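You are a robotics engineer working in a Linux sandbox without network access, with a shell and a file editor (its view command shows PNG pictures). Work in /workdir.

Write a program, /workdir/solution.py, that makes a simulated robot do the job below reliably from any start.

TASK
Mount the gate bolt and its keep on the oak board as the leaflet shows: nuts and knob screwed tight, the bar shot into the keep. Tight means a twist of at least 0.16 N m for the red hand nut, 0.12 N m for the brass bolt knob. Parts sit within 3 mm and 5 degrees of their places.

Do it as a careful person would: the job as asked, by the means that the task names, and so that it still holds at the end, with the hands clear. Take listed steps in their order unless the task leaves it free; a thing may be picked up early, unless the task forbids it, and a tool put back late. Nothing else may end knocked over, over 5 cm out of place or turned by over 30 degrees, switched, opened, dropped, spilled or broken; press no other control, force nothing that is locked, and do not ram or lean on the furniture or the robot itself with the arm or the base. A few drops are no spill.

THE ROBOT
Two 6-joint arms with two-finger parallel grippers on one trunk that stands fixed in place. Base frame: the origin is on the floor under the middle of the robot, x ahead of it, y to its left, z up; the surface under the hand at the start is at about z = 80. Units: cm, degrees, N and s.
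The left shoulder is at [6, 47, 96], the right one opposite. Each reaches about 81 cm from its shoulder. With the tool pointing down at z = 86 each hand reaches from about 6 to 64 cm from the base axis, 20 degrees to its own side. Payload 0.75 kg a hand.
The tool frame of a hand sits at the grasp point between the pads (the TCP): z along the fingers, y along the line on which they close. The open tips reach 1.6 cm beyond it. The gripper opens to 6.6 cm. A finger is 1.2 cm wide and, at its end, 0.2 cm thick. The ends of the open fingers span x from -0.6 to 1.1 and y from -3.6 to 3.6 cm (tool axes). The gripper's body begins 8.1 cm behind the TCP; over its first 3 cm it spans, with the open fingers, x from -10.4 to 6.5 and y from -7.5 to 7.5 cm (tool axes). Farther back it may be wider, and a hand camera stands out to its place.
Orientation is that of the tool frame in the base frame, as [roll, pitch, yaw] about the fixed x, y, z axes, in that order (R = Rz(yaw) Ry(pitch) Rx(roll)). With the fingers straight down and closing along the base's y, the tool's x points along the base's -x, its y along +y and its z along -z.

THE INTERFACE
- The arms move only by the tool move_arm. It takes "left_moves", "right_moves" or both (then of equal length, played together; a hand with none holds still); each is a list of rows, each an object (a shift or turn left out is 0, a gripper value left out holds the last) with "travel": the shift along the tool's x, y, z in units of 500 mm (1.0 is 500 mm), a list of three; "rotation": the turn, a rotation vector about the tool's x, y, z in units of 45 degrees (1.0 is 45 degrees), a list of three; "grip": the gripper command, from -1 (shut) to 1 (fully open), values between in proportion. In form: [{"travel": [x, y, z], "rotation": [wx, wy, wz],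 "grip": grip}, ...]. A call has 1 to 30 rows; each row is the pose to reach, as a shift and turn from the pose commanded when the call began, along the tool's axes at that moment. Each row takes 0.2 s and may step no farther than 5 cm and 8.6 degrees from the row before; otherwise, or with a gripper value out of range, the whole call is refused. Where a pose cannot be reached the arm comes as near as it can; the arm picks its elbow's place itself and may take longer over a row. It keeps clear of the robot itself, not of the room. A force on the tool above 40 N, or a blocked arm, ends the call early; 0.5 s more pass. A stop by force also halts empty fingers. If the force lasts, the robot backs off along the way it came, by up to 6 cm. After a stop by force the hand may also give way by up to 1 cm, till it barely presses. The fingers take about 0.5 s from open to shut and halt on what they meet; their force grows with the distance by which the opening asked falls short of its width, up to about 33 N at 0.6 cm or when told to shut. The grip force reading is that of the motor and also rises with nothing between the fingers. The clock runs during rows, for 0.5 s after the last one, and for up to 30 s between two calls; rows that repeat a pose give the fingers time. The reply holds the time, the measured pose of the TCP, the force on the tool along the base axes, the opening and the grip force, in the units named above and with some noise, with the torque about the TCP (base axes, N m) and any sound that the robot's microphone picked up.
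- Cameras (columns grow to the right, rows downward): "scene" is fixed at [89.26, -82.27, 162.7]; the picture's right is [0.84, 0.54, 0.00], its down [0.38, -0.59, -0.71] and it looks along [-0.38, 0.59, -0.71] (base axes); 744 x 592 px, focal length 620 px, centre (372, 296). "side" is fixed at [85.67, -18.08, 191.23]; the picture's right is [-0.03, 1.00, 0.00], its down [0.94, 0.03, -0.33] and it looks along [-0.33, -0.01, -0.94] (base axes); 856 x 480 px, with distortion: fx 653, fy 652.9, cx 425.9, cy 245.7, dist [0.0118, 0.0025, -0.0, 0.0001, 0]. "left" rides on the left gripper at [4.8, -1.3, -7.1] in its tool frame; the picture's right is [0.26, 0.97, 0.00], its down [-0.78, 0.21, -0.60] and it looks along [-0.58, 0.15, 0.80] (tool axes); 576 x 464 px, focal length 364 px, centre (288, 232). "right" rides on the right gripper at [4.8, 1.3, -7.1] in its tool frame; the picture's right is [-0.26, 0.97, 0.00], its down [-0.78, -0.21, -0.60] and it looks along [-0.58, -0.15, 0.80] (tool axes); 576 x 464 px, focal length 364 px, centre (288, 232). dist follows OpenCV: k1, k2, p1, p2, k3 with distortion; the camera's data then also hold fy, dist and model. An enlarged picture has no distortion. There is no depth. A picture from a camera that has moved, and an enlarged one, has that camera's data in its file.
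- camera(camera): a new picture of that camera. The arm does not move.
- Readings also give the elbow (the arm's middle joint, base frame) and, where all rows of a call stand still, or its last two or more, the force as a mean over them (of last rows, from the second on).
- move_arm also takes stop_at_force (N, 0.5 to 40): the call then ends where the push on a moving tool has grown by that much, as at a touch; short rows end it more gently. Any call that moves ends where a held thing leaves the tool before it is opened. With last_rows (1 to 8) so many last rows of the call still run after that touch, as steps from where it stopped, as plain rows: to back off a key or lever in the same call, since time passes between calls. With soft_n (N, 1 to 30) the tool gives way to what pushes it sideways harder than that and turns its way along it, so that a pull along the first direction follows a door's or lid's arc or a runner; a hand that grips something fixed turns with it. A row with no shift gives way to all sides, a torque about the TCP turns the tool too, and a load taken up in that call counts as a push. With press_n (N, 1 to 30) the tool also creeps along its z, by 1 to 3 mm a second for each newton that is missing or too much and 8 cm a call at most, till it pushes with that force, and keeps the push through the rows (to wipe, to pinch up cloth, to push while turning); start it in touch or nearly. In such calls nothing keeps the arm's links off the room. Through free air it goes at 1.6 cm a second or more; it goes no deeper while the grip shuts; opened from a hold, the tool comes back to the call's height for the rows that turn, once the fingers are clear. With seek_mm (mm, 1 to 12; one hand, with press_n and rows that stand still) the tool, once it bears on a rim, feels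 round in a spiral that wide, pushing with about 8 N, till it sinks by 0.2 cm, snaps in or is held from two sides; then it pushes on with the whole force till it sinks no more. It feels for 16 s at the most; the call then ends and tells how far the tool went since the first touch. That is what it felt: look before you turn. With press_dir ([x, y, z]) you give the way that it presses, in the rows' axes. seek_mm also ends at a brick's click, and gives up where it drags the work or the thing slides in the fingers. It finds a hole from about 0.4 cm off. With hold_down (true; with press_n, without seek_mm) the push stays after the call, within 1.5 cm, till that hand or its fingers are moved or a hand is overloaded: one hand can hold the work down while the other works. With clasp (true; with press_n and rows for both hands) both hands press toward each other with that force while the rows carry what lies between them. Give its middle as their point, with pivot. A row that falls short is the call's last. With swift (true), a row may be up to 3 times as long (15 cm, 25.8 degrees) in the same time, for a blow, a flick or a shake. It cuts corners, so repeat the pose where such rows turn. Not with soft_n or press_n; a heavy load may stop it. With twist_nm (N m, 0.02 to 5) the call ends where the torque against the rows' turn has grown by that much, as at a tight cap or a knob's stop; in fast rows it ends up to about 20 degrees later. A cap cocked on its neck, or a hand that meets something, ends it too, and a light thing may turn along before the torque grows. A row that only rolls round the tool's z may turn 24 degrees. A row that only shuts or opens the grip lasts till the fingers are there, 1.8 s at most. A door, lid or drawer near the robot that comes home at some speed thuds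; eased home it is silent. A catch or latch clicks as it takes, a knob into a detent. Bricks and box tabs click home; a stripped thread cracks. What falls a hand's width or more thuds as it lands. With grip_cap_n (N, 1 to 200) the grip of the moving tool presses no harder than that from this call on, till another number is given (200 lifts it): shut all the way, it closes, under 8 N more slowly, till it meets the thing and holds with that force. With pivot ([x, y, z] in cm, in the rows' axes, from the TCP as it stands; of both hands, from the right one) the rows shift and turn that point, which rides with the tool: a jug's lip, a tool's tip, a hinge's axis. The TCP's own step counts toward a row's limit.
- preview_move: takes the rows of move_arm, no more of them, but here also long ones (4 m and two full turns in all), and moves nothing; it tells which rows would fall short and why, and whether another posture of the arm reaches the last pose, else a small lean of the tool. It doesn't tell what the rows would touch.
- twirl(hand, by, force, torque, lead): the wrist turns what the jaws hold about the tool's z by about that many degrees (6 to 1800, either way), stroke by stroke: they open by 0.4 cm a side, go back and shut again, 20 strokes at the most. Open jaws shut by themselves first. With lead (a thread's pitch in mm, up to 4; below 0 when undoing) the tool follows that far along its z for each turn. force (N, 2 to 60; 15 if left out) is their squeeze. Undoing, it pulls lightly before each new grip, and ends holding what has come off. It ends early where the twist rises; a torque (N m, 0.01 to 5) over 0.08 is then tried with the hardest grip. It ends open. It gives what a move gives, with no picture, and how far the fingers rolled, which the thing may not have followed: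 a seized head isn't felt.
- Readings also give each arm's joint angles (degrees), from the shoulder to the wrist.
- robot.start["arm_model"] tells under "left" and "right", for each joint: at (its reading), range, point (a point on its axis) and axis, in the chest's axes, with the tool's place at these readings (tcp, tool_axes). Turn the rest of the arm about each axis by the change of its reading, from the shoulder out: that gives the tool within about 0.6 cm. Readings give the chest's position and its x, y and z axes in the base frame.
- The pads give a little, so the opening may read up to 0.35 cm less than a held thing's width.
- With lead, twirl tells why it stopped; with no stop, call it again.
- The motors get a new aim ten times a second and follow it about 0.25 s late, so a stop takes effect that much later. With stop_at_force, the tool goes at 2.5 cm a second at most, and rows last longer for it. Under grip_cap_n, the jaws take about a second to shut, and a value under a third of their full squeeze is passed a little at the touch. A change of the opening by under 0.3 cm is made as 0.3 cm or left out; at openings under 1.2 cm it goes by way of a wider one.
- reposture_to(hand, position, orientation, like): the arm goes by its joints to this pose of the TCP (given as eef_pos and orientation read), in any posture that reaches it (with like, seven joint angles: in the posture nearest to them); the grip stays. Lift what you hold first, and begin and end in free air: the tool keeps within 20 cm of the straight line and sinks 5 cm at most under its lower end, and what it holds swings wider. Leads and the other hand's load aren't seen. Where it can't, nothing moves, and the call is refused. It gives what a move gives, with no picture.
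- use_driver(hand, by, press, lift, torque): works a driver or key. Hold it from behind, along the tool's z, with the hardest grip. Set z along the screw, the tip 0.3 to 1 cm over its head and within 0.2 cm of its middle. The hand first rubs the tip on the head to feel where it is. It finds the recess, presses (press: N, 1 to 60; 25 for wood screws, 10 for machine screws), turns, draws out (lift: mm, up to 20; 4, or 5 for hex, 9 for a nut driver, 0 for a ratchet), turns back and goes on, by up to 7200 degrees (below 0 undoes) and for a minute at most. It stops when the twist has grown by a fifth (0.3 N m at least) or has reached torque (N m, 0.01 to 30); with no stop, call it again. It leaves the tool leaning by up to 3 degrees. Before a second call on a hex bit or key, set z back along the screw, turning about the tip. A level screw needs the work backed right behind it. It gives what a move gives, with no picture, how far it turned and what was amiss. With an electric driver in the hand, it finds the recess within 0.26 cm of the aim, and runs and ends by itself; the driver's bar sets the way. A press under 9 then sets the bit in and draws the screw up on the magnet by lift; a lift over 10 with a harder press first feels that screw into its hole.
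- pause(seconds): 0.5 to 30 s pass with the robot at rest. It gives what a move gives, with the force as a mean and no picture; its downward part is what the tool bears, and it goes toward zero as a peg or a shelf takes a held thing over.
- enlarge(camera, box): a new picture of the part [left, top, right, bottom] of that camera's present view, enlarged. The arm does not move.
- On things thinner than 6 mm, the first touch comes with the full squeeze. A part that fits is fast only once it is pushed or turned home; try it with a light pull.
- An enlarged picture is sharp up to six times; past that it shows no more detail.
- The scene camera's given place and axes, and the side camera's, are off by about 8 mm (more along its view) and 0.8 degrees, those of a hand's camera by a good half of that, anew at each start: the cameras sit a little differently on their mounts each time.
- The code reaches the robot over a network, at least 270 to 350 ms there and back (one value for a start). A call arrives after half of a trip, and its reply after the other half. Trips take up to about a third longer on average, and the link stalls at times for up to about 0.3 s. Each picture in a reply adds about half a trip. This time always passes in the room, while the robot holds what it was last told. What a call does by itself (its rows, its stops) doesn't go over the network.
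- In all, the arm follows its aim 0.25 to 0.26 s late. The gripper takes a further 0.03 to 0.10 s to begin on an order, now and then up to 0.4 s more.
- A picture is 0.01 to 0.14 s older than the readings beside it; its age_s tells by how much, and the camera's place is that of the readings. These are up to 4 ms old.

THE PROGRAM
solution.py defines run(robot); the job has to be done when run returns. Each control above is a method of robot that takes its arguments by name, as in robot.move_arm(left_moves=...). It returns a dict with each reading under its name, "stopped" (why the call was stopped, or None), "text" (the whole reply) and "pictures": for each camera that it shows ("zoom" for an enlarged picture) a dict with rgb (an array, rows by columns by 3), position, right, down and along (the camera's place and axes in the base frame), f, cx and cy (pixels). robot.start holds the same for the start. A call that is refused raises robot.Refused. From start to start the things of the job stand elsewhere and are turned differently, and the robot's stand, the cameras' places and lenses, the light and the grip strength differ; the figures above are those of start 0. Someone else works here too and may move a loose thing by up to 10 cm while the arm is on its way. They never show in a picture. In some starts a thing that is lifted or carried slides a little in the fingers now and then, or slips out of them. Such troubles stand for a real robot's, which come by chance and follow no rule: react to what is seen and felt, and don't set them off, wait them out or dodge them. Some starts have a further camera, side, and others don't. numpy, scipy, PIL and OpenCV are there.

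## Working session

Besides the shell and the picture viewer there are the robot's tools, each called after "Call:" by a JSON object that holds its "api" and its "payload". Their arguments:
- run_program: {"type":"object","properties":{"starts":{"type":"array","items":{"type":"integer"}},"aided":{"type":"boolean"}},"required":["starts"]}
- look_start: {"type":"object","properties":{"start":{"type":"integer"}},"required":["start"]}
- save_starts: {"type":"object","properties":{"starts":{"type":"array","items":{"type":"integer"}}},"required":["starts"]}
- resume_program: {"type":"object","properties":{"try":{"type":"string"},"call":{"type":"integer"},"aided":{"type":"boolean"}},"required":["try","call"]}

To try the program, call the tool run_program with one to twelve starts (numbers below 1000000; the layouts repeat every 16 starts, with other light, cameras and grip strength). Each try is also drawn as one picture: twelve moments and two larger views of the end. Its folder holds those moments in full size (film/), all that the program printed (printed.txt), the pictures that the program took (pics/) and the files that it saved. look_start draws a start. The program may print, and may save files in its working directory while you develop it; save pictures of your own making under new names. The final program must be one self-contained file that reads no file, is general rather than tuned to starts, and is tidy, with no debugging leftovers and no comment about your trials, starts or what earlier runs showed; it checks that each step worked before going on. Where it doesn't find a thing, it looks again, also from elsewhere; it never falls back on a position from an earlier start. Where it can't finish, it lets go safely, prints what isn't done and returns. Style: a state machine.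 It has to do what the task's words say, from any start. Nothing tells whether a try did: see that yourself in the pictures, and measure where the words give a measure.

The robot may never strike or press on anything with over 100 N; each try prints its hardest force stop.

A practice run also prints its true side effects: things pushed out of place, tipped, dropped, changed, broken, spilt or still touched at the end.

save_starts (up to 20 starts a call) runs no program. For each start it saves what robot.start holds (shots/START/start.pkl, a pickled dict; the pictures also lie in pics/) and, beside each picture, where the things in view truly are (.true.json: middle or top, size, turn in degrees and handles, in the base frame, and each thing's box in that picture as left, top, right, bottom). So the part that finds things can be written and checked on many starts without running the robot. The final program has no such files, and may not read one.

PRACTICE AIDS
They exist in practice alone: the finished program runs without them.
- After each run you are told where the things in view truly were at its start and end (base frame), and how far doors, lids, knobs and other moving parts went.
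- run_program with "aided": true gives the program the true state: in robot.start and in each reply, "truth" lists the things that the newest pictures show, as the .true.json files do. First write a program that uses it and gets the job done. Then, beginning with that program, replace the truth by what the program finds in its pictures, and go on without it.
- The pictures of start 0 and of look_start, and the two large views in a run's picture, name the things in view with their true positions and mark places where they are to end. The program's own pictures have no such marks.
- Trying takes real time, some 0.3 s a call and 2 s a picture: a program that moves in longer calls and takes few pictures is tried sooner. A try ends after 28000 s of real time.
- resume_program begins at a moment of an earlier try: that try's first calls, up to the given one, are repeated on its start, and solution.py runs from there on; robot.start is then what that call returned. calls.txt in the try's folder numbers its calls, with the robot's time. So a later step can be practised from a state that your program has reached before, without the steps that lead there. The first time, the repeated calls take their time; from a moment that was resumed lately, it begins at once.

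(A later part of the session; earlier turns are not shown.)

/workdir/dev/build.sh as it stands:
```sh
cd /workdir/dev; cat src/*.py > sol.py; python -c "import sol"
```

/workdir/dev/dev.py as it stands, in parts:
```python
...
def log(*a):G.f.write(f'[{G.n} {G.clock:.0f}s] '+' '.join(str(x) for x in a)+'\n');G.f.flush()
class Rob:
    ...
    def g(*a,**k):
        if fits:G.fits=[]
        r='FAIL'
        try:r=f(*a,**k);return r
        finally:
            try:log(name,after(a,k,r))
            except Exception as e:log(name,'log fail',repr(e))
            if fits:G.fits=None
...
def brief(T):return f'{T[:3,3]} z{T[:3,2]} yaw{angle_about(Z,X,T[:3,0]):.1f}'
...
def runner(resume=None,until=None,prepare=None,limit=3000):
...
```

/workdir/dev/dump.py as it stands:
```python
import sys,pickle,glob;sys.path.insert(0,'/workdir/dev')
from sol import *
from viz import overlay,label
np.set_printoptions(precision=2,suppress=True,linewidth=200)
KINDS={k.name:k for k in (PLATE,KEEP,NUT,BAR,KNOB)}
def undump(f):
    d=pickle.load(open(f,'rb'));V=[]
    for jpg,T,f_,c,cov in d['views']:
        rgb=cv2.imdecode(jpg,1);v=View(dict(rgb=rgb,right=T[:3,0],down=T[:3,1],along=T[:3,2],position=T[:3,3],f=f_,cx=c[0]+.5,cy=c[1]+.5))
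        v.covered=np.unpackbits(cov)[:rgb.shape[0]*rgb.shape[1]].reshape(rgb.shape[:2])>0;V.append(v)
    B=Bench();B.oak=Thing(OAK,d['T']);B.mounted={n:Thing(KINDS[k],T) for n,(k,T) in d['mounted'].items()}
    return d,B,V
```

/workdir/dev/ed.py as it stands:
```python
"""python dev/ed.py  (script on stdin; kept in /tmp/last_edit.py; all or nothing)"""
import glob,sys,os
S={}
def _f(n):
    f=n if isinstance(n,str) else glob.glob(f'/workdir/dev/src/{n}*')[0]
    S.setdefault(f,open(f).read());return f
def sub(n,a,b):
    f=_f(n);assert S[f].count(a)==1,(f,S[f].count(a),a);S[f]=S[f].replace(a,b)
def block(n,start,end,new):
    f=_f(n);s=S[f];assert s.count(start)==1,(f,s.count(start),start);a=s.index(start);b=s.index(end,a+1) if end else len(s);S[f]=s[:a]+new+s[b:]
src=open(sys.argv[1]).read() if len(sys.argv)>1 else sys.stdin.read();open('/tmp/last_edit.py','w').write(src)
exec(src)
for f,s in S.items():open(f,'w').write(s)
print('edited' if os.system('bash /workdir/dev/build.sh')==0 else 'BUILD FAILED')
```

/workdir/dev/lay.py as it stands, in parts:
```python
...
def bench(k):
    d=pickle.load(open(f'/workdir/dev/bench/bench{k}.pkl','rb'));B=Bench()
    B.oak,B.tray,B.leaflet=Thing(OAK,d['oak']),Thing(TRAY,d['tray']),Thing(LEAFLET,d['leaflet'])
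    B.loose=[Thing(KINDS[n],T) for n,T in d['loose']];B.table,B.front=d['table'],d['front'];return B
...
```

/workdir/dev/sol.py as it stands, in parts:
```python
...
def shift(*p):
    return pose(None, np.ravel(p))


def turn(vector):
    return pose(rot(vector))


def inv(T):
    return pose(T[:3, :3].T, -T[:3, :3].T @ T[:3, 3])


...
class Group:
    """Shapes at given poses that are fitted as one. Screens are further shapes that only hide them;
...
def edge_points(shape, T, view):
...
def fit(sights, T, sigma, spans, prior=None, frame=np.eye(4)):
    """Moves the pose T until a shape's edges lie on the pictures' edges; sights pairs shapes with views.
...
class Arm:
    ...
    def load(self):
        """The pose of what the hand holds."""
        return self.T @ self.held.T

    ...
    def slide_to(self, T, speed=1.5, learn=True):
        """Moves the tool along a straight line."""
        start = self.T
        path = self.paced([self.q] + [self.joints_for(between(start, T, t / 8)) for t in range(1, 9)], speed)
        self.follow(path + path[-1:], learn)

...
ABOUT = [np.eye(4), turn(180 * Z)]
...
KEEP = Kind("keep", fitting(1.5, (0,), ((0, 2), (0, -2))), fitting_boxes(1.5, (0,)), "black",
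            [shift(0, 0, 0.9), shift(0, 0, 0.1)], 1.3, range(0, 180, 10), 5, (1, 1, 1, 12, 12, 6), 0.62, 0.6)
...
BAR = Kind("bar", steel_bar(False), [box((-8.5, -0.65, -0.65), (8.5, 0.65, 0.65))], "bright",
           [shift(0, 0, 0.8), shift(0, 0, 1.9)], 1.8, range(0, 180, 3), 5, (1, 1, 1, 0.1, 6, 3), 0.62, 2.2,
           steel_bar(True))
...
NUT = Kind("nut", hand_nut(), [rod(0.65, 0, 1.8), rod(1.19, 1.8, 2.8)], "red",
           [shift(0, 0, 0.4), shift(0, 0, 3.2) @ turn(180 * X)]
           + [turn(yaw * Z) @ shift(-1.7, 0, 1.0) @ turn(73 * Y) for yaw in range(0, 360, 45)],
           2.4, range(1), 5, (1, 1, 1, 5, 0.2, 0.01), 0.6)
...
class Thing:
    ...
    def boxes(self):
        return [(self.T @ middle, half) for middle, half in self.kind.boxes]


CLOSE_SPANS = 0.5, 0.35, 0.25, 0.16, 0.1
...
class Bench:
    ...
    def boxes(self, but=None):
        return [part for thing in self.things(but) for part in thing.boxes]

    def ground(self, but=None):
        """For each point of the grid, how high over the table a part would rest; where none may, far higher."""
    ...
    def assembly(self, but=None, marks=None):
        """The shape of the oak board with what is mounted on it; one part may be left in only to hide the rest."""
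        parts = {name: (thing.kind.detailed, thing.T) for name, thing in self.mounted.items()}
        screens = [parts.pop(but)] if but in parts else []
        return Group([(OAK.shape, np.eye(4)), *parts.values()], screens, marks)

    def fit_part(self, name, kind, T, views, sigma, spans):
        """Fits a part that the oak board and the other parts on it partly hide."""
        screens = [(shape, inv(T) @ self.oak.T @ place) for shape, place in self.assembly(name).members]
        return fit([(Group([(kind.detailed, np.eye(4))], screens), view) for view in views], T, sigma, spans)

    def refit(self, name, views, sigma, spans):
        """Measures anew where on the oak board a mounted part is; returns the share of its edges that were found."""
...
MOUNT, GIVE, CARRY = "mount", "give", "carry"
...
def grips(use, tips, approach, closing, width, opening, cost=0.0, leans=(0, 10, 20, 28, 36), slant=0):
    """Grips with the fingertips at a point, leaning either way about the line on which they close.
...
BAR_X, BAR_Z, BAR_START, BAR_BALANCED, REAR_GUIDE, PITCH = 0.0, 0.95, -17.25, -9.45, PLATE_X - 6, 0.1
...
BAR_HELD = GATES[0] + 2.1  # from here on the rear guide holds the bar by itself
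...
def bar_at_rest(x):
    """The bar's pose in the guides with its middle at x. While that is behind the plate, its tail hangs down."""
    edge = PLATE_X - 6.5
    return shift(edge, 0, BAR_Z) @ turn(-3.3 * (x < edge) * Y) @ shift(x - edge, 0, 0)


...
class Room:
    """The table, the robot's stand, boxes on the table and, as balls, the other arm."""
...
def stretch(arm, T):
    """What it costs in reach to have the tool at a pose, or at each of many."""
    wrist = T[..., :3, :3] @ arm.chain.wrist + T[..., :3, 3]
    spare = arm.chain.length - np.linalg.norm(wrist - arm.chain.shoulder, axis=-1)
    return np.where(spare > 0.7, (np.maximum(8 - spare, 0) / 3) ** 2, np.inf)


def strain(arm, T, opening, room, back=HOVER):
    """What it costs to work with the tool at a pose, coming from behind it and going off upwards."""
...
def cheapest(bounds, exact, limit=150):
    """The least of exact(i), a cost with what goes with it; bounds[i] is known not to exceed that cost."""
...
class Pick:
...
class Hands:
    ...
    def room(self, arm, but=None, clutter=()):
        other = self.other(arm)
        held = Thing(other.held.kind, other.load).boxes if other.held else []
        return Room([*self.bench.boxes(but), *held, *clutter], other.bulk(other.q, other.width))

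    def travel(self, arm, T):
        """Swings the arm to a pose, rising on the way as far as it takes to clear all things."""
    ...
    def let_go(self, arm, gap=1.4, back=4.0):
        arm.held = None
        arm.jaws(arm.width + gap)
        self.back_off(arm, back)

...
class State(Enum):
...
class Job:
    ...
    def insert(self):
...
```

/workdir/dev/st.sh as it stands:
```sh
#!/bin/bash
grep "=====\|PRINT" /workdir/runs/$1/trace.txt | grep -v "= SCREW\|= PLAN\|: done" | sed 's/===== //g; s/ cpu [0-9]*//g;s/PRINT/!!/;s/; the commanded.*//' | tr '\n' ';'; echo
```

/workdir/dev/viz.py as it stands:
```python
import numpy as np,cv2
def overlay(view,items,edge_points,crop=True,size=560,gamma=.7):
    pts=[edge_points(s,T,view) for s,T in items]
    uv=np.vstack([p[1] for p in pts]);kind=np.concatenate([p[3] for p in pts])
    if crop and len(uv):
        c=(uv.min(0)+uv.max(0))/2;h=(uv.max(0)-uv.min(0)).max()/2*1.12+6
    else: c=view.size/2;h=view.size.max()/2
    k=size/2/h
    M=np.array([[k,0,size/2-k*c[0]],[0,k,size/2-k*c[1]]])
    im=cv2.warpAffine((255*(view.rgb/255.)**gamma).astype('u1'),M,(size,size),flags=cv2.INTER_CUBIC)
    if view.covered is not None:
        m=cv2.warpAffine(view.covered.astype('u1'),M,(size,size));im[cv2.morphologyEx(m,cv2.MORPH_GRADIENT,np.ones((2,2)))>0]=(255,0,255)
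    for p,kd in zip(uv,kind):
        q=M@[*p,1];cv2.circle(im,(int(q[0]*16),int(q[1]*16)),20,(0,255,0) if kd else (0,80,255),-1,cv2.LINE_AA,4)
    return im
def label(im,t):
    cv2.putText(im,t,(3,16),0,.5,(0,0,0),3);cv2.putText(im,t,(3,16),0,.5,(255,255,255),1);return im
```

```bash
cd /workdir; python dev/ed.py <<'E'
sub(50,'''            T, share = slid if slid[1] > max(0.5, share) else (T, share)
''','''            T, share = slid if slid[1] > max(0.5, share) else (T, share)
        if part.kind is BAR and share < BAR.sure:  # it may lie elsewhere along the guides
            starts = (self.oak.T @ bar_at_rest(x) for x in np.arange(BAR_HELD, BAR_X + 2))
            fits = [(T, share)] + [self.fit_part(name, BAR, start, views, sigma, spans) for start in starts]
            T, share = max(fits, key=lambda found: evidence(BAR.detailed, *found, views))
''')
sub(50,'''        return (A, share), (share - 0.45) * sum(edge_points(shape, A, view)[4].sum() for view in views) - abs(x)
''','''        return (A, share), evidence(shape, A, share, views) - abs(x)
''')
sub(50,'''def fit_close(kind,''','''def evidence(shape, T, share, views):
    """How many more edges a fit accounts for than chance would."""
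    return (share - 0.45) * sum(edge_points(shape, T, view)[4].sum() for view in views)


def fit_close(kind,''')
E
cat > /tmp/scan2.py <<'E'
import sys,time;sys.path.insert(0,'/workdir/dev')
from dump import *
fs=[f'/workdir/runs/047_start96/dump/{c}.pkl' for c in(808,921,970,1019,1023,1072,1121,1170,1219)]
for f in sorted(glob.glob('/workdir/runs/04[2367]_start*/dump/*.pkl')):
    if '047_start96' not in f and pickle.load(open(f,'rb'))['state']=='SHOOT':fs.append(f)
n=0
for i,f in enumerate(fs):
    d,B,V=undump(f)
    if 'bar' not in B.mounted:continue
    bar=B.mounted['bar'];x0=bar.T[0,3]
    s=B.refit('bar',V,(.3,.3,.5,3,3,2) if d['state']=='REVIEW' else (.5,.1,.1,.1,2,1),CLOSE_SPANS if d['state']=='REVIEW' else (0.8,)+CLOSE_SPANS);n+=1
    if i<9 or s<.62 or abs(bar.T[0,3]-x0)>.8:print(f.split('runs/')[1],d['state'],round(x0,2),'->',round(bar.T[0,3],2),round(s,2))
print(n)
E
python /tmp/scan2.py
cat > solution.py <<'E'
import sys;sys.path.insert(0,'/workdir/dev')
from dev import *
F={}
def at(job,x,y):return job.bench.home is not None and np.linalg.norm(job.bench.home[:2,3]-[x,y])<2
def leaning(job):
    th=job.choice.thing;room=Room(job.bench.boxes(th))
    ps=[Pick(a,th,spin,g,99) for g in grips(MOUNT,(0,0,1.1),-Z,Y,1.94,3.8,leans=(42,)) for a in job.hands.arms for spin in ABOUT]
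    c=[strain(p.arm,th.T@p.T,3.8,room)+3*(p.arm.sign>0) for p in ps]
    return ps[int(np.argmin(c))] if np.isfinite(min(c)) else None
def drop(job,tilt,near):
    a=job.arm;room=job.hands.room(a);g=job.bench.ground();G_=inv(a.held.T);o=[]
    for p,h in zip(job.bench.grid[g<1][::5],g[g<1][::5]):
        if np.linalg.norm(p[:2]-near)<7:
            for z in(2.2,4,6,8):
                for yaw in range(0,360,30):
                    for s in(-tilt,tilt):
                        T=shift(p+(h+z)*Z)@turn(yaw*Z)@turn(s*Y)@G_
                        if T[2,2]<.05 and np.isfinite(stretch(a,T)):o.append((stretch(a,T)+z+.5*np.linalg.norm(p[:2]-near),T))
    c,T=cheapest([c for c,_ in o],lambda i:(o[i][0]+strain(a,o[i][1],3.8,room,3.),o[i][1]),3000)
    log('DROP',c,T is not None and brief(T@a.held.T))
    if T is None:return
    job.hands.travel(a,shift(0,0,3)@T);a.slide_to(T);job.hands.let_go(a,2.,3.)
def until(job):
    if job.step.kind is NUT:return True
    if job.step.kind is KEEP and not at(job,40,-30):
        if job.state is State.PICK and 'set' not in F:
            p=leaning(job);log('LEANING',bool(p))
            if p:job.choice,job.arm=p,p.arm
        if job.state in(State.SEAT,State.RELAY) and 'set' not in F:
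            F['set']=1;h=job.bench.home[:2,3]
            tilt=100 if at(job,35,-25) or at(job,45,-10) else 130
            try:drop(job,tilt,h+[3,15])
            except Setback as e:log('DROP FAILED',e)
            job.state=State.RECOVER
run=runner(until=until,limit=1700)
E
python dev/lint.py
```

```text
edited
047_start96/dump/808.pkl SHOOT -7.55 -> -7.79 0.81
047_start96/dump/921.pkl SHOOT -7.8 -> -2.23 0.69
047_start96/dump/970.pkl REVIEW -7.8 -> -2.13 0.87
047_start96/dump/1019.pkl REVIEW -7.8 -> -2.42 0.82
047_start96/dump/1023.pkl SHOOT -7.88 -> 1.62 0.78
047_start96/dump/1072.pkl REVIEW -7.88 -> -2.17 0.74
047_start96/dump/1121.pkl REVIEW -7.88 -> -2.12 0.86
047_start96/dump/1170.pkl REVIEW -7.88 -> -2.36 0.81
047_start96/dump/1219.pkl REVIEW -7.88 -> -2.16 0.73
042_start76/dump/984.pkl SHOOT -7.59 -> -8.41 0.76
105
```

```bash
cd /workdir; python dev/ed.py <<'E'
sub(50,'''    def fit_part(self, name, kind, T, views, sigma, spans):
        """Fits a part that the oak board and the other parts on it partly hide."""
        screens = [(shape, inv(T) @ self.oak.T @ place) for shape, place in self.assembly(name).members]
        return fit([(Group([(kind.detailed, np.eye(4))], screens), view) for view in views], T, sigma, spans)
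''','''    def screened(self, name, kind, T):
        """The shape of a part at the pose T, where the oak board and the other parts on it partly hide it."""
        screens = [(shape, inv(T) @ self.oak.T @ place) for shape, place in self.assembly(name).members]
        return Group([(kind.detailed, np.eye(4))], screens)

    def fit_part(self, name, kind, T, views, sigma, spans):
        return fit([(self.screened(name, kind, T), view) for view in views], T, sigma, spans)
''')
sub(50,'evidence(BAR.detailed, *found, views))','evidence(self.screened(name, BAR, found[0]), *found, views))')
E
python /tmp/scan2.py; python dev/lint.py
```

```text
edited
047_start96/dump/808.pkl SHOOT -7.55 -> -7.79 0.81
047_start96/dump/921.pkl SHOOT -7.8 -> -2.23 0.69
047_start96/dump/970.pkl REVIEW -7.8 -> -2.13 0.87
047_start96/dump/1019.pkl REVIEW -7.8 -> -2.42 0.82
047_start96/dump/1023.pkl SHOOT -7.88 -> -2.4 0.63
047_start96/dump/1072.pkl REVIEW -7.88 -> -2.17 0.74
047_start96/dump/1121.pkl REVIEW -7.88 -> -2.12 0.86
047_start96/dump/1170.pkl REVIEW -7.88 -> -2.36 0.81
047_start96/dump/1219.pkl REVIEW -7.88 -> -2.16 0.73
042_start76/dump/984.pkl SHOOT -7.59 -> -8.41 0.76
105
```

Call:
{"api": "run_program", "payload": {"starts": [85,81,92,91,99,102]}}

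```text
start 85: the program ran to its end; ended at 254 s after 134 calls; force stops 0; side effects: none; picture: runs/048_start85/film.png
truly, at the start (base frame, cm): bolt plate middle [43.9, 12.3, 82.4], turned 60.0 degrees; bolt keep middle [41.5, -11.0, 81.9], turned 129.0 degrees; square steel bar middle [28.3, 9.3, 81.6], turned -71.0 degrees; red hand nut middle [42.0, -2.0, 82.3], turned -90.0 degrees; red hand nut middle [49.8, -11.5, 81.4], turned -163.0 degrees; red hand nut middle [49.0, -5.1, 81.4], turned -46.0 degrees; brass bolt knob middle [27.5, -20.4, 81.2], turned 170.0 degrees; gate bolt parts board middle [37.0, 0.5, 80.9], turned -90.0 degrees; oak sample board middle [40.0, -30.0, 82.4], turned -90.0 degrees; blue padlock shackle middle [62.5, 7.5, 80.6], slid to 0.95 (shut 0.0, open 0.9); blue padlock middle [66.3, 9.2, 80.9], turned -65.0 degrees; twenty-two millimetre spanner middle [53.8, -18.9, 80.4], turned -88.0 degrees; blue padlock key middle [68.2, 10.1, 80.9], turned -65.0 degrees
truly, at the end (base frame, cm): bolt plate middle [40.1, -28.0, 84.6], turned 90.0 degrees; bolt keep middle [40.0, -36.7, 84.6], turned 90.0 degrees; square steel bar middle [28.3, 9.3, 81.6], turned -71.0 degrees; red hand nut middle [42.0, -2.0, 82.3], turned -90.0 degrees; red hand nut middle [49.8, -11.5, 81.4], turned -163.0 degrees; red hand nut middle [49.0, -5.1, 81.4], turned -46.0 degrees; brass bolt knob middle [27.5, -20.4, 81.2], turned 170.0 degrees; oak sample board middle [40.0, -30.0, 82.4], turned -90.0 degrees; twenty-four millimetre spanner middle [54.6, -46.5, 80.5], turned 91.0 degrees; twenty-two millimetre spanner middle [53.8, -18.9, 80.4], turned -88.0 degrees; small padlock shackle middle [69.6, -28.2, 85.2], slid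 to 0.8 (shut 0.0, open 0.8); small padlock middle [69.6, -28.2, 81.6], turned 145.0 degrees; gate bolt leaflet middle [36.5, -68.5, 93.3], turned -90.0 degrees; large lock nut middle [57.0, -65.5, 81.3], turned -90.0 degrees; big padlock shackle middle [71.2, -53.4, 86.2], slid to 1.05 (shut 0.0, open 1.1); big padlock middle [71.3, -53.5, 81.9], turned -82.0 degrees
truly, parts that move: blue padlock shackle slides from 0 (shut) to 9 (open) mm: 9.5 at the start, 9.5 to 9.5 on the way, 9.5 at the end; small padlock shackle slides from 0 (shut) to 8 (open) mm: 8 at the start, 8 to 8 on the way, 8 at the end; vice jaw slides from 0 (shut) to 80 (open) mm: -0 at the start, -0 to -0 on the way, -0 at the end; vice screw bar turns from 0 (shut) to 200 (open) degrees: -0 at the start, -0 to -0 on the way, -0 at the end; big padlock shackle slides from 0 (shut) to 11 (open) mm: 10.5 at the start, 10.5 to 10.5 on the way, 10.5 at the end
end 253s todo 5 cpu 44 rss 306

start 81: the program ran to its end; ended at 604 s after 281 calls; force stops 0; side effects: none; picture: runs/048_start81/film.png
truly, at the start (base frame, cm): bolt plate middle [36.4, 18.7, 82.7], turned -153.0 degrees; bolt keep middle [41.5, -8.7, 81.5], turned 2.0 degrees; square steel bar middle [27.0, 12.5, 82.3], turned -90.0 degrees; red hand nut middle [32.4, 4.6, 82.3], turned 17.0 degrees; red hand nut middle [20.4, -3.4, 81.4], turned 113.0 degrees; red hand nut middle [29.7, -4.8, 82.3], turned -20.0 degrees; brass bolt knob middle [27.0, -15.6, 81.2], turned -15.0 degrees; gate bolt parts board middle [32.0, 5.5, 80.9], turned -90.0 degrees; oak sample board middle [35.0, -25.0, 82.4], turned -90.0 degrees; twenty-two millimetre spanner middle [48.8, -13.9, 80.4], turned -88.0 degrees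; blue padlock shackle middle [57.5, 12.5, 80.6], slid to 0.95 (shut 0.0, open 0.9); blue padlock middle [61.3, 14.2, 80.9], turned -65.0 degrees
truly, at the end (base frame, cm): bolt plate middle [35.0, -23.0, 84.6], turned 90.0 degrees; bolt keep middle [35.0, -31.7, 84.6], turned -90.0 degrees; square steel bar middle [27.0, 12.5, 82.3], turned -90.0 degrees; red hand nut middle [32.4, 4.6, 82.3], turned 17.0 degrees; red hand nut middle [20.4, -3.4, 81.4], turned 113.0 degrees; red hand nut middle [29.7, -4.8, 82.3], turned -20.0 degrees; brass bolt knob middle [27.0, -15.6, 81.2], turned -15.0 degrees; oak sample board middle [35.0, -25.0, 82.4], turned -90.0 degrees; twenty-four millimetre spanner middle [49.6, -41.5, 80.5], turned 91.0 degrees; twenty-two millimetre spanner middle [48.8, -13.9, 80.4], turned -88.0 degrees; small padlock shackle middle [64.6, -23.2, 85.2], slid to 0.8 (shut 0.0, open 0.8); small padlock middle [64.6, -23.2, 81.6], turned 145.0 degrees; gate bolt leaflet middle [32.4, -63.2, 93.3], turned -93.0 degrees; large lock nut middle [52.0, -60.5, 81.3], turned -90.0 degrees; big padlock shackle middle [66.2, -48.4, 86.2], slid to 1.05 (shut 0.0, open 1.1); big padlock middle [66.3, -48.5, 81.9], turned -82.0 degrees
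truly, parts that move: blue padlock shackle slides from 0 (shut) to 9 (open) mm: 9.5 at the start, 9.5 to 9.5 on the way, 9.5 at the end; small padlock shackle slides from 0 (shut) to 8 (open) mm: 8 at the start, 8 to 8 on the way, 8 at the end; big padlock shackle slides from 0 (shut) to 11 (open) mm: 10.5 at the start, 10.5 to 10.5 on the way, 10.5 at the end; vice jaw slides from 0 (shut) to 80 (open) mm: -0 at the start, -0 to -0 on the way, -0 at the end; vice screw bar turns from 0 (shut) to 200 (open) degrees: -0 at the start, -0 to -0 on the way, -0 at the end
[184] keep, pick: the keep is not where it was
end 602s todo 5 cpu 216 rss 324

start 92: the program ran to its end; ended at 502 s after 241 calls; force stops 0; side effects: none; picture: runs/048_start92/film.png
truly, at the start (base frame, cm): bolt plate middle [54.4, 22.5, 81.5], turned -76.0 degrees; bolt keep middle [34.7, -4.7, 81.0], turned -179.0 degrees; square steel bar middle [53.7, 3.3, 80.6], turned 92.0 degrees; red hand nut middle [40.8, 22.4, 82.3], turned -77.0 degrees; red hand nut middle [31.7, 30.5, 81.4], turned 176.0 degrees; red hand nut middle [39.3, 27.1, 82.3], turned 121.0 degrees; brass bolt knob middle [31.5, 17.7, 81.2], turned -169.0 degrees; oak sample board middle [45.0, -10.0, 82.4], turned -90.0 degrees; gate bolt parts board middle [42.0, 20.5, 80.9], turned -90.0 degrees; twenty-two millimetre spanner middle [58.8, 1.1, 80.4], turned -88.0 degrees; twenty-four millimetre spanner middle [59.6, -26.5, 80.5], turned 91.0 degrees; gate bolt leaflet middle [42.1, -44.0, 93.3], turned -94.0 degrees; small padlock shackle middle [74.6, -8.2, 85.2], slid to 0.8 (shut 0.0, open 0.8); small padlock middle [74.6, -8.2, 81.6], turned 145.0 degrees
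truly, at the end (base frame, cm): bolt plate middle [45.1, -8.1, 84.6], turned -92.0 degrees; bolt keep middle [45.0, -16.7, 84.6], turned 89.0 degrees; square steel bar middle [53.7, 3.3, 80.6], turned 92.0 degrees; red hand nut middle [40.8, 22.4, 82.3], turned -77.0 degrees; red hand nut middle [31.7, 30.5, 81.4], turned 176.0 degrees; red hand nut middle [39.3, 27.1, 82.3], turned 121.0 degrees; brass bolt knob middle [31.5, 17.7, 81.2], turned -169.0 degrees; oak sample board middle [45.1, -10.1, 82.4], turned -90.0 degrees; twenty-four millimetre spanner middle [59.6, -26.5, 80.5], turned 91.0 degrees; twenty-two millimetre spanner middle [58.8, 1.1, 80.4], turned -88.0 degrees; gate bolt leaflet middle [42.1, -44.0, 93.3], turned -94.0 degrees; small padlock shackle middle [74.6, -8.2, 85.2], slid to 0.8 (shut 0.0, open 0.8); small padlock middle [74.6, -8.2, 81.6], turned 145.0 degrees; large lock nut middle [62.0, -45.5, 81.3], turned -90.0 degrees; big padlock shackle middle [76.3, -33.4, 86.2], slid to 1.05 (shut 0.0, open 1.1); big padlock middle [76.3, -33.5, 81.9], turned -82.0 degrees
truly, parts that move: small padlock shackle slides from 0 (shut) to 8 (open) mm: 8 at the start, 8 to 8 on the way, 8 at the end; big padlock shackle slides from 0 (shut) to 11 (open) mm: 10.5 at the start, 10.5 to 10.5 on the way, 10.5 at the end; blue padlock shackle slides from 0 (shut) to 9 (open) mm: 9.5 at the start, 9.5 to 9.5 on the way, 9.5 at the end; vice jaw slides from 0 (shut) to 80 (open) mm: -0 at the start, -0 to -0 on the way, -0 at the end
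[82] keep, pick: the keep is not where it was
end 501s todo 5 cpu 132 rss 319

start 91: the program ran to its end; ended at 583 s after 284 calls; force stops 0; side effects: none; picture: runs/048_start91/film.png
truly, at the start (base frame, cm): bolt plate middle [41.5, 26.4, 82.2], turned 79.0 degrees; bolt keep middle [27.6, 7.3, 81.7], turned 130.0 degrees; square steel bar middle [26.7, 24.3, 80.6], turned 96.0 degrees; red hand nut middle [35.5, 14.8, 82.3], turned -171.0 degrees; red hand nut middle [58.4, 9.7, 81.4], turned -116.0 degrees; red hand nut middle [53.1, -3.1, 82.1], turned 68.0 degrees; brass bolt knob middle [48.6, 8.9, 81.2], turned -31.0 degrees; oak sample board middle [40.0, -20.0, 82.4], turned -90.0 degrees; gate bolt parts board middle [37.0, 10.5, 80.9], turned -90.0 degrees; twenty-two millimetre spanner middle [53.8, -8.9, 80.4], turned -88.0 degrees; blue padlock shackle middle [62.5, 17.5, 80.6], slid to 0.95 (shut 0.0, open 0.9); twenty-four millimetre spanner middle [54.6, -36.5, 80.5], turned 91.0 degrees; small padlock shackle middle [69.6, -18.2, 85.2], slid to 0.8 (shut 0.0, open 0.8); blue padlock middle [66.3, 19.2, 80.9], turned -65.0 degrees; small padlock middle [69.6, -18.2, 81.6], turned 145.0 degrees; blue padlock key middle [68.2, 20.1, 80.9], turned -65.0 degrees
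truly, at the end (base frame, cm): bolt plate middle [40.0, -18.0, 84.6], turned -90.0 degrees; bolt keep middle [40.0, -26.7, 84.6], turned -90.0 degrees; square steel bar middle [26.7, 24.3, 80.6], turned 96.0 degrees; red hand nut middle [35.5, 14.8, 82.3], turned -171.0 degrees; red hand nut middle [58.4, 9.7, 81.4], turned -116.0 degrees; red hand nut middle [53.1, -3.1, 82.1], turned 68.0 degrees; brass bolt knob middle [48.6, 8.9, 81.2], turned -31.0 degrees; oak sample board middle [40.0, -20.0, 82.4], turned -90.0 degrees; twenty-four millimetre spanner middle [54.6, -36.5, 80.5], turned 91.0 degrees; twenty-two millimetre spanner middle [53.8, -8.9, 80.4], turned -88.0 degrees; small padlock shackle middle [69.6, -18.2, 85.2], slid to 0.8 (shut 0.0, open 0.8); small padlock middle [69.6, -18.2, 81.6], turned 145.0 degrees; large lock nut middle [57.0, -55.5, 81.3], turned -90.0 degrees; big padlock shackle middle [71.2, -43.4, 86.2], slid to 1.05 (shut 0.0, open 1.1); big padlock middle [71.3, -43.5, 81.9], turned -82.0 degrees; gate bolt leaflet middle [37.4, -63.2, 93.3], turned -92.0 degrees
truly, parts that move: blue padlock shackle slides from 0 (shut) to 9 (open) mm: 9.5 at the start, 9.5 to 9.5 on the way, 9.5 at the end; small padlock shackle slides from 0 (shut) to 8 (open) mm: 8 at the start, 8 to 8 on the way, 8 at the end; big padlock shackle slides from 0 (shut) to 11 (open) mm: 10.5 at the start, 10.5 to 10.5 on the way, 10.5 at the end; vice jaw slides from 0 (shut) to 80 (open) mm: -0 at the start, -0 to -0 on the way, -0 at the end; vice screw bar turns from 0 (shut) to 200 (open) degrees: -0 at the start, -0 to -0 on the way, -0 at the end
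[188] keep, pick: the keep is not where it was
end 582s todo 5 cpu 203 rss 318

start 99: the program ran to its end; ended at 410 s after 211 calls; force stops 0; side effects: none; picture: runs/048_start99/film.png
truly, at the start (base frame, cm): bolt plate middle [45.1, 22.9, 81.9], turned -162.0 degrees; bolt keep middle [46.7, -11.3, 81.6], turned 84.0 degrees; square steel bar middle [32.0, 12.5, 82.3], turned -90.0 degrees; red hand nut middle [42.0, 3.0, 82.3], turned -90.0 degrees; red hand nut middle [60.4, -14.6, 81.4], turned 97.0 degrees; red hand nut middle [27.5, 23.9, 81.4], turned -14.0 degrees; brass bolt knob middle [47.5, 7.1, 81.2], turned -119.0 degrees; oak sample board middle [40.0, -25.0, 82.4], turned -90.0 degrees; gate bolt parts board middle [37.0, 5.5, 80.9], turned -90.0 degrees; twenty-two millimetre spanner middle [53.8, -13.9, 80.4], turned -88.0 degrees; small padlock shackle middle [69.6, -23.2, 85.2], slid to 0.8 (shut 0.0, open 0.8); twenty-four millimetre spanner middle [54.6, -41.5, 80.5], turned 91.0 degrees; small padlock middle [69.6, -23.2, 81.6], turned 145.0 degrees; blue padlock shackle middle [62.5, 12.5, 80.6], slid to 0.95 (shut 0.0, open 0.9)
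truly, at the end (base frame, cm): bolt plate middle [40.1, -22.9, 84.6], turned 90.0 degrees; bolt keep middle [40.1, -31.7, 84.6], turned -90.0 degrees; square steel bar middle [32.0, 12.5, 82.3], turned -90.0 degrees; red hand nut middle [42.0, 3.0, 82.3], turned -90.0 degrees; red hand nut middle [60.4, -14.6, 81.4], turned 97.0 degrees; red hand nut middle [27.5, 23.9, 81.4], turned -14.0 degrees; brass bolt knob middle [47.5, 7.1, 81.2], turned -119.0 degrees; oak sample board middle [40.0, -25.0, 82.4], turned -90.0 degrees; twenty-four millimetre spanner middle [54.6, -41.5, 80.5], turned 91.0 degrees; twenty-two millimetre spanner middle [53.8, -13.9, 80.4], turned -88.0 degrees; gate bolt leaflet middle [40.1, -60.4, 93.3], turned -91.0 degrees; small padlock shackle middle [69.6, -23.2, 85.2], slid to 0.8 (shut 0.0, open 0.8); small padlock middle [69.6, -23.2, 81.6], turned 145.0 degrees; large lock nut middle [57.0, -60.5, 81.3], turned -90.0 degrees; big padlock shackle middle [71.3, -48.4, 86.2], slid to 1.05 (shut 0.0, open 1.1); big padlock middle [71.3, -48.5, 81.9], turned -82.0 degrees
truly, parts that move: small padlock shackle slides from 0 (shut) to 8 (open) mm: 8 at the start, 8 to 8 on the way, 8 at the end; blue padlock shackle slides from 0 (shut) to 9 (open) mm: 9.5 at the start, 9.5 to 9.5 on the way, 9.5 at the end; vice jaw slides from 0 (shut) to 80 (open) mm: -0 at the start, -0 to -0 on the way, -0 at the end; vice screw bar turns from 0 (shut) to 200 (open) degrees: -0 at the start, -0 to -0 on the way, -0 at the end; green padlock shackle slides from 0 (shut) to 8 (open) mm: 8 at the start, 8 to 8 on the way, 8 at the end; big padlock shackle slides from 0 (shut) to 11 (open) mm: 10.5 at the start, 10.5 to 10.5 on the way, 10.5 at the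 end
end 409s todo 5 cpu 78 rss 314

start 102: the program ran to its end; ended at 439 s after 218 calls; force stops 0; side effects: none; picture: runs/048_start102/film.png
truly, at the start (base frame, cm): bolt plate middle [46.0, 28.7, 82.4], turned 21.0 degrees; bolt keep middle [34.0, 2.9, 81.9], turned -33.0 degrees; square steel bar middle [35.8, 20.8, 82.3], turned -87.0 degrees; red hand nut middle [40.5, 9.9, 82.3], turned 57.0 degrees; red hand nut middle [59.2, 15.1, 81.4], turned 137.0 degrees; red hand nut middle [53.4, -1.0, 81.4], turned 12.0 degrees; brass bolt knob middle [55.1, 8.6, 81.2], turned 84.0 degrees; gate bolt parts board middle [41.1, 14.1, 80.9], turned -87.0 degrees; oak sample board middle [45.0, -15.0, 82.4], turned -90.0 degrees; blue padlock shackle middle [67.5, 22.5, 80.6], slid to 0.95 (shut 0.0, open 0.9); twenty-two millimetre spanner middle [58.8, -3.9, 80.4], turned -88.0 degrees; blue padlock middle [71.3, 24.2, 80.9], turned -65.0 degrees; blue padlock key middle [73.2, 25.1, 80.9], turned -65.0 degrees
truly, at the end (base frame, cm): bolt plate middle [45.0, -13.0, 84.6], turned 90.0 degrees; bolt keep middle [45.0, -21.7, 84.6], turned -90.0 degrees; square steel bar middle [35.8, 20.8, 82.3], turned -87.0 degrees; red hand nut middle [40.5, 9.9, 82.3], turned 57.0 degrees; red hand nut middle [59.2, 15.1, 81.4], turned 137.0 degrees; red hand nut middle [53.4, -1.0, 81.4], turned 12.0 degrees; brass bolt knob middle [55.1, 8.6, 81.2], turned 84.0 degrees; oak sample board middle [45.0, -15.0, 82.4], turned -90.0 degrees; twenty-four millimetre spanner middle [59.6, -31.5, 80.5], turned 91.0 degrees; twenty-two millimetre spanner middle [58.8, -3.9, 80.4], turned -88.0 degrees; small padlock shackle middle [74.6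, -13.2, 85.2], slid to 0.8 (shut 0.0, open 0.8); small padlock middle [74.6, -13.2, 81.6], turned 145.0 degrees; gate bolt parts board middle [41.1, 14.0, 80.9], turned -87.0 degrees; large lock nut middle [62.0, -50.5, 81.3], turned -90.0 degrees; big padlock shackle middle [76.2, -38.4, 86.2], slid to 1.05 (shut 0.0, open 1.1); gate bolt leaflet middle [43.7, -56.3, 93.3], turned -87.0 degrees
truly, parts that move: blue padlock shackle slides from 0 (shut) to 9 (open) mm: 9.5 at the start, 9.5 to 9.5 on the way, 9.5 at the end; small padlock shackle slides from 0 (shut) to 8 (open) mm: 8 at the start, 8 to 8 on the way, 8 at the end; vice jaw slides from 0 (shut) to 80 (open) mm: -0 at the start, -0 to -0 on the way, -0 at the end; vice screw bar turns from 0 (shut) to 200 (open) degrees: -0 at the start, -0 to -0 on the way, -0 at the end; green padlock shackle slides from 0 (shut) to 8 (open) mm: 8 at the start, 8 to 8 on the way, 8 at the end; big padlock shackle slides from 0 (shut) to 11 (open) mm: 10.5 at the start, 10.5 to 10.5 on the way, 10.5 at the end
end 437s todo 5 cpu 80 rss 314
```

```bash
cd /workdir; for s in 81 92 91 99 102; do echo == $s; awk '/DROP/{f=1} f' runs/048_start$s/trace.txt | grep -v "settle\|sight_marks\|travel\|better_berth\|measure_j\|^  *nut\|^  *bar\|^  *knob\|sight_oak\|= PLAN" | sed -E 's/ z\[-?0\. -?0\. 1\. ?\]//g; s/share //g; s/ cpu [0-9]*//; s/ [0-9]*s\]/]/; s/  */ /g' | cut -c1-170 | head -32; done
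```

```text
== 81
[115] DROP 6.417860556077967 [ 38.5 -10. 86.9] z[ 0.49 -0.85 -0.17] yaw120.0
[119] ===== RECOVER keep
[123] ===== SURVEY keep
[164] survey missed [] oak [ 34.64 -25.37 83.58] z[0.01 0. 1. ] yaw-90.3 
 keep [ 40.58 -13.7 81.33] z[ 0.53 0.81 -0.26] yaw-123.5 
[164] fetch right give cost 14.5 thing [ 40.58 -13.7 81.33] z[ 0.53 0.81 -0.26] yaw-123.5 spot [35.31 -1.92 82.4 ]
[164] ===== PICK keep
[166] identify keep 0.61 d[-0.17 0.05 -0.13] [0.24 3.26 0.22]
[166] identify keep 0.61 d[-0.2 -0.26 1.03] [0.17 3.27 0.13]
[166] identify keep 0.41 d[ 0.55 -0.17 0.32] [ 0.67 -8.58 -3.01]
[166] identify keep 0.37 d[-1.26 1.23 -1.12] [ -0.47 -10.14 5.7 ]
[173] close_in miss [-0.08 -0.09 0.01 0.11 0.3 -0.08] w1.91
[173] grasp 0.64 d[-0.04 0.01 -0.01] [-0.12 0.41 -0.49] w1.91
[175] sight_held 0.68 d[-0.15 0.03 0. ] [0.35 0.1 0.71] w1.91 nominal [ 0.29 -1. 1.13]
[175] ===== RELAY keep
[177] sight_held 0.69 d[ 0.02 -0.01 -0. ] [-0.18 -0.18 0.01] w1.91 nominal [ 0.29 -1. 1.15]
[181] fetch left give cost 9.7 thing [35.33 -1.88 82.41] z[-1. 0.05 -0. ] yaw-32.5 spot None
[181] ===== PICK keep
[184] identify keep 0.43 d[-0.12 0.11 0.36] [ 3.82 8.56 -0.23]
[184] identify keep 0.43 d[-0.06 -0.18 -0.8 ] [ 3.8 8.52 -0.39]
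[184] identify keep 0.25 d[ 0.66 -0.36 0.01] [-0.21 1.42 8.23]
[184] identify keep 0.42 d[-0.41 -0.21 1. ] [-3.74 -1.11 -8. ]
[184] PRINT keep, pick: the keep is not where it was
[184] ===== RECOVER keep
[188] ===== SURVEY keep
[229] survey missed [] oak [ 34.68 -25.32 83.52] z[0.01 0. 1. ] yaw-90.3 
 keep [34.9 -2.01 82.5 ] z[-0.96 0.04 -0.28] yaw-1.2 
[229] fetch left give cost 9.4 thing [34.9 -2.01 82.5 ] z[-0.96 0.04 -0.28] yaw-1.2 spot None
[229] ===== PICK keep
[231] identify keep 0.65 d[-0.01 0.07 -0.04] [0.42 2.37 0.44]
[242] close_in miss [-0.11 -0.01 0.13 -0.48 0.09 0.05] w1.91
[242] grasp 0.64 d[-0.04 0. 0.01] [0.02 0.04 0.33] w1.91
== 92
[137] DROP 7.825685110735903 [47. 2. 86.] z[-0.98 0. -0.17] yaw-0.0
[142] ===== RECOVER keep
[146] ===== SURVEY keep
[188] survey missed [] oak [ 45.77 -10.46 83.54] z[-0.01 0. 1. ] yaw-91.3 
 keep [44.94 1.74 82.08] z[-0.02 -0.02 -1. ] yaw-89.9 
[188] fetch left give cost 16.4 thing [44.94 1.74 82.08] z[-0.02 -0.02 -1. ] yaw-89.9 spot None
[188] ===== PICK keep
[190] identify keep 0.71 d[0.05 0.41 0.11] [ 0.95 -1.72 -0.49]
[200] close_in miss [-0.04 -0.04 0.08 -0.15 -0.38 0.51] w5.68
[200] grasp 0.69 d[ 0.08 0.02 -0.08] [-0.25 -0.3 0.35] w5.68
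[202] sight_held 0.64 d[-0.02 -0.01 -0.13] [ 0.54 -0.09 0.08] w5.68 nominal [-0.09 0.01 0.84]
[202] ===== HAND_OVER keep
[205] sight_held 0.72 d[-0.01 -0.01 -0. ] [-0.43 -0.15 0.65] w5.68 nominal [-0.08 0.02 0.84]
[208] identify keep 0.63 d[-0.32 0.13 -0.03] [ 1.38 1.4 -0.22]
[216] close_in miss [-0.07 -0.04 0.18 0.2 -0.02 -0.18] w1.91
[216] grasp 0.64 d[ 0. -0. -0.06] [-0.03 0.64 -0.3 ] w1.91
[220] sight_held 0.80 d[-0.02 -0.01 -0.05] [-0.76 0.98 -0.48] w1.91 nominal [-0.04 0.01 2.69]
[220] ===== SEAT keep
[225] sight_held 0.80 d[-0.01 -0. 0. ] [0.27 0.53 0.03] w1.91 nominal [-0.06 0.02 2.69]
[235] sight_held 0.83 d[0. 0. 0.01] [-0.07 -0.37 0.04] w1.91 nominal [-0.06 0.02 2.67]
[235] lower 0.52 part-goal [-0.02 -0.01 0.68 -0.5 -0.09 0.28] entry 1.2
[237] sight_held 0.79 d[ 0. 0.01 -0.01] [ 0.33 -0.24 0.19] w1.91 nominal [-0.05 0.01 2.68]
[237] is_down True [ 0.03 0.08 0.18 -0.3 -0.77 0.22]
[239] ===== CHECK keep
[241] refit keep 0.79 d[-0.02 -0.01 0.12] [-0.11 -1.32 -0.36] [ 6.68 -0.01 0.12] z[-0.02 0. 1. ] yaw-0.4
[241] is_in_place True
[241] PRINT keep: done
[241] fetch left carry cost 12.6 thing [41.44 22.41 80.76] z[ 0. -0. 1.] yaw0.0 spot [35. -2. 80.]
== 91
[114] DROP 10.396339468816574 [42.5 -5. 88.9] z[-0.66 -0.38 -0.64] yaw30.0
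[119] ===== RECOVER keep
[123] ===== SURVEY keep
[164] survey missed [] oak [ 41.31 -20. 83.63] z[0.01 0.01 1. ] yaw-90.2 
 keep [50.37 -4.67 81.44] z[ 0.59 -0.76 -0.27] yaw130.3 
[164] fetch right give cost 15.7 thing [50.37 -4.67 81.44] z[ 0.59 -0.76 -0.27] yaw130.3 spot [37.8 4.1 82.4]
[164] ===== PICK keep
[166] identify keep 0.80 d[-0.02 -0.29 -0.16] [-0.65 0.32 1.25]
[177] close_in miss [-0.08 0.16 0.14 0.19 -0.34 0.14] w1.88
[177] grasp 0.73 d[-0. 0. -0.] [ 0.14 -0.22 0.24] w1.88
[179] sight_held 0.89 d[-0.13 0.08 0.04] [-0.23 -0.75 -1.38] w1.88 nominal [0.05 0.96 1.16]
[179] ===== RELAY keep
[181] sight_held 0.84 d[ 0.01 0.01 -0. ] [-0.02 0.08 0.43] w1.88 nominal [0.05 0.96 1.17]
[185] fetch left give cost 9.7 thing [37.92 4.31 82.71] z[ 0.98 -0.21 0. ] yaw54.2 spot None
[185] ===== PICK keep
[188] identify keep 0.40 d[-0.03 -0.13 0.76] [ 3.64 -2.14 -1.28]
[188] identify keep 0.40 d[-0.07 -0.44 -0.4 ] [ 3.57 -2.18 -1.31]
[188] identify keep 0.26 d[-2.4 0.58 -0.33] [-1.6 -2.49 -0.44]
[188] identify keep 0.26 d[ 2.95 -1.02 0.45] [ 4.34 40.48 -13.84]
[188] PRINT keep, pick: the keep is not where it was
[188] ===== RECOVER keep
[192] ===== SURVEY keep
[233] survey missed [] oak [ 41.17 -19.92 83.58] z[0.01 0. 1. ] yaw-90.2 
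 keep [38.39 4.32 82.42] z[ 0.94 -0.23 -0.25] yaw170.3 
[233] fetch left give cost 11.9 thing [38.39 4.32 82.42] z[ 0.94 -0.23 -0.25] yaw170.3 spot None
[233] ===== PICK keep
[235] identify keep 0.69 d[ 0.02 -0.02 0.09] [-0.79 0.83 4.68]
[246] close_in miss [ 0.08 -0.05 0.04 -0.37 -0.39 -0.02] w1.92
[246] grasp 0.66 d[-0.03 -0.13 0.04] [ 0.03 -0.2 -3.75] w1.92
[248] sight_held 0.78 d[-0.14 0.04 0.03] [ 0.27 -0.04 0.46] w1.92 nominal [ 0.25 -0.97 1.06]
[248] ===== HAND_OVER keep
[250] sight_held 0.63 d[ 0.28 -0.11 0. ] [0.2 0.31 4.01] w1.92 nominal [ 0.18 -0.97 1.35]
== 99
[110] DROP inf False
[110] ===== RECOVER keep
[115] sight_held 0.79 d[-0. 0. -0.] [0.05 0.04 0.05] w1.92 nominal [ 1.07 -0.03 2.55]
[119] ===== SURVEY keep
[160] survey missed [] oak [ 39.61 -25.22 83.64] z[0.01 0.01 1. ] yaw-90.7 
 keep [ 49.12 -10.67 79.8 ] yaw160.1 
[160] fetch right mount cost 1.7 thing [ 49.12 -10.67 79.8 ] yaw160.1 spot None
[160] ===== PICK keep
[162] identify keep 0.90 d[0.06 0.09 0.22] [-0.3 1.36 0.04]
[173] close_in miss [ 0.06 0. 0.19 0.11 -0.25 0.1 ] w1.92
[173] grasp 0.74 d[0.02 0. 0.03] [-0.1 0.12 0.02] w1.92
[175] sight_held 0.79 d[-0.07 0. -0.01] [ 0.3 -1.41 -0.03] w1.92 nominal [0.29 0. 2.59]
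[175] ===== SEAT keep
[180] sight_held 0.69 d[ 0.05 -0.01 -0.58] [-1.73 -2.18 -0.07] w1.92 nominal [ 0.13 -0.01 3.14]
[187] sight_held 0.81 d[-0.01 0.11 0.12] [ 2.02 0.71 -0.39] w1.95 nominal [0.16 0.1 3.02]
[187] lower 0.21 part-goal [ 0.02 0.25 0.99 -0.36 1.61 -0.18] entry 1.2
[189] sight_held 0.76 d[-0.12 0.07 0.06] [ 2.22 3.8 -0.63] w1.95 nominal [0.29 0.17 2.99]
[189] is_down False [ 0.21 0.28 0.98 -3.02 1.22 -0.43]
[195] sight_held 0.80 d[-0. -0.01 0.02] [ 1.33 -0.35 0.12] w1.95 nominal [0.29 0.16 2.97]
[205] sight_held 0.77 d[-0.01 -0.01 0.03] [ 0.4 0.63 -0.06] w1.95 nominal [0.3 0.15 2.94]
[205] lower 0.42 part-goal [-0.02 0.19 0.78 -0.66 0.39 -0.08] entry 1.2
[207] sight_held 0.76 d[ 0.01 -0.04 0.06] [-1.36 -0.83 0.33] w1.95 nominal [0.3 0.1 2.88]
[207] is_down True [ 0.02 0.21 0.02 0.86 -1.2 0.25]
[209] ===== CHECK keep
[211] refit keep 0.70 d[-0.02 0.05 0.03] [ 0.17 -0.6 0.29] [6.68 0.05 0.03] z[-0.01 -0. 1. ] yaw0.3
[211] is_in_place True
[211] PRINT keep: done
[211] fetch left carry cost 5.6 thing [41.92 2.81 80.75] z[ 0. -0. 1.] yaw0.0 spot [34. -6. 80.9]
== 102
[134] DROP inf False
[134] ===== RECOVER keep
[139] sight_held 0.83 d[0.01 0. 0. ] [-0.06 -0.15 0.11] w1.92 nominal [1.12 0.01 2.47]
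[143] ===== SURVEY keep
[184] survey missed [] oak [ 45.54 -14.46 83.61] z[0.01 0. 1. ] yaw-89.7 
 keep [40.18 1.07 80.73] z[0. 0.01 1. ] yaw0.5 
[184] fetch right mount cost 3.7 thing [40.18 1.07 80.73] z[0. 0.01 1. ] yaw0.5 spot None
[184] ===== PICK keep
[187] identify keep 0.90 d[ 0.02 -0.15 0.19] [-0.22 -1.52 0.3 ]
[195] close_in miss [ 0.01 0.25 0.26 0.58 -0.17 0.19] w1.92
[195] grasp 0.87 d[-0.01 0. 0.02] [-0.14 0.85 0.03] w1.92
[197] sight_held 0.84 d[-0.16 0.02 -0. ] [0.74 2.29 0.07] w1.92 nominal [ 0.03 -0.02 2.45]
[197] ===== SEAT keep
[202] sight_held 0.80 d[-0.01 -0. -0.02] [0.37 0.57 0.08] w1.92 nominal [ 0.03 -0.01 2.47]
[212] sight_held 0.80 d[-0. -0. 0.01] [ 0.11 -0.44 -0.14] w1.92 nominal [ 0.03 -0.01 2.46]
[212] lower 0.68 part-goal [-0.04 0.01 0.52 -0.44 0.15 -0.15] entry 1.2
[214] sight_held 0.76 d[ 0.01 0. -0.01] [-0.26 -1.09 0.21] w1.92 nominal [ 0.04 -0.01 2.47]
[214] is_down True [ 0.06 0.03 0.16 -1.29 0.3 -0.13]
[216] ===== CHECK keep
[218] refit keep 0.75 d[-0.03 0.04 0.07] [ 0.22 -0.96 -0.29] [6.67 0.04 0.08] z[-0.03 -0. 1. ] yaw-0.3
[218] is_in_place True
[218] PRINT keep: done
[218] fetch left carry cost 9.6 thing [40.92 10.53 80.74] yaw0.0 spot [35. 0. 80.9]
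```

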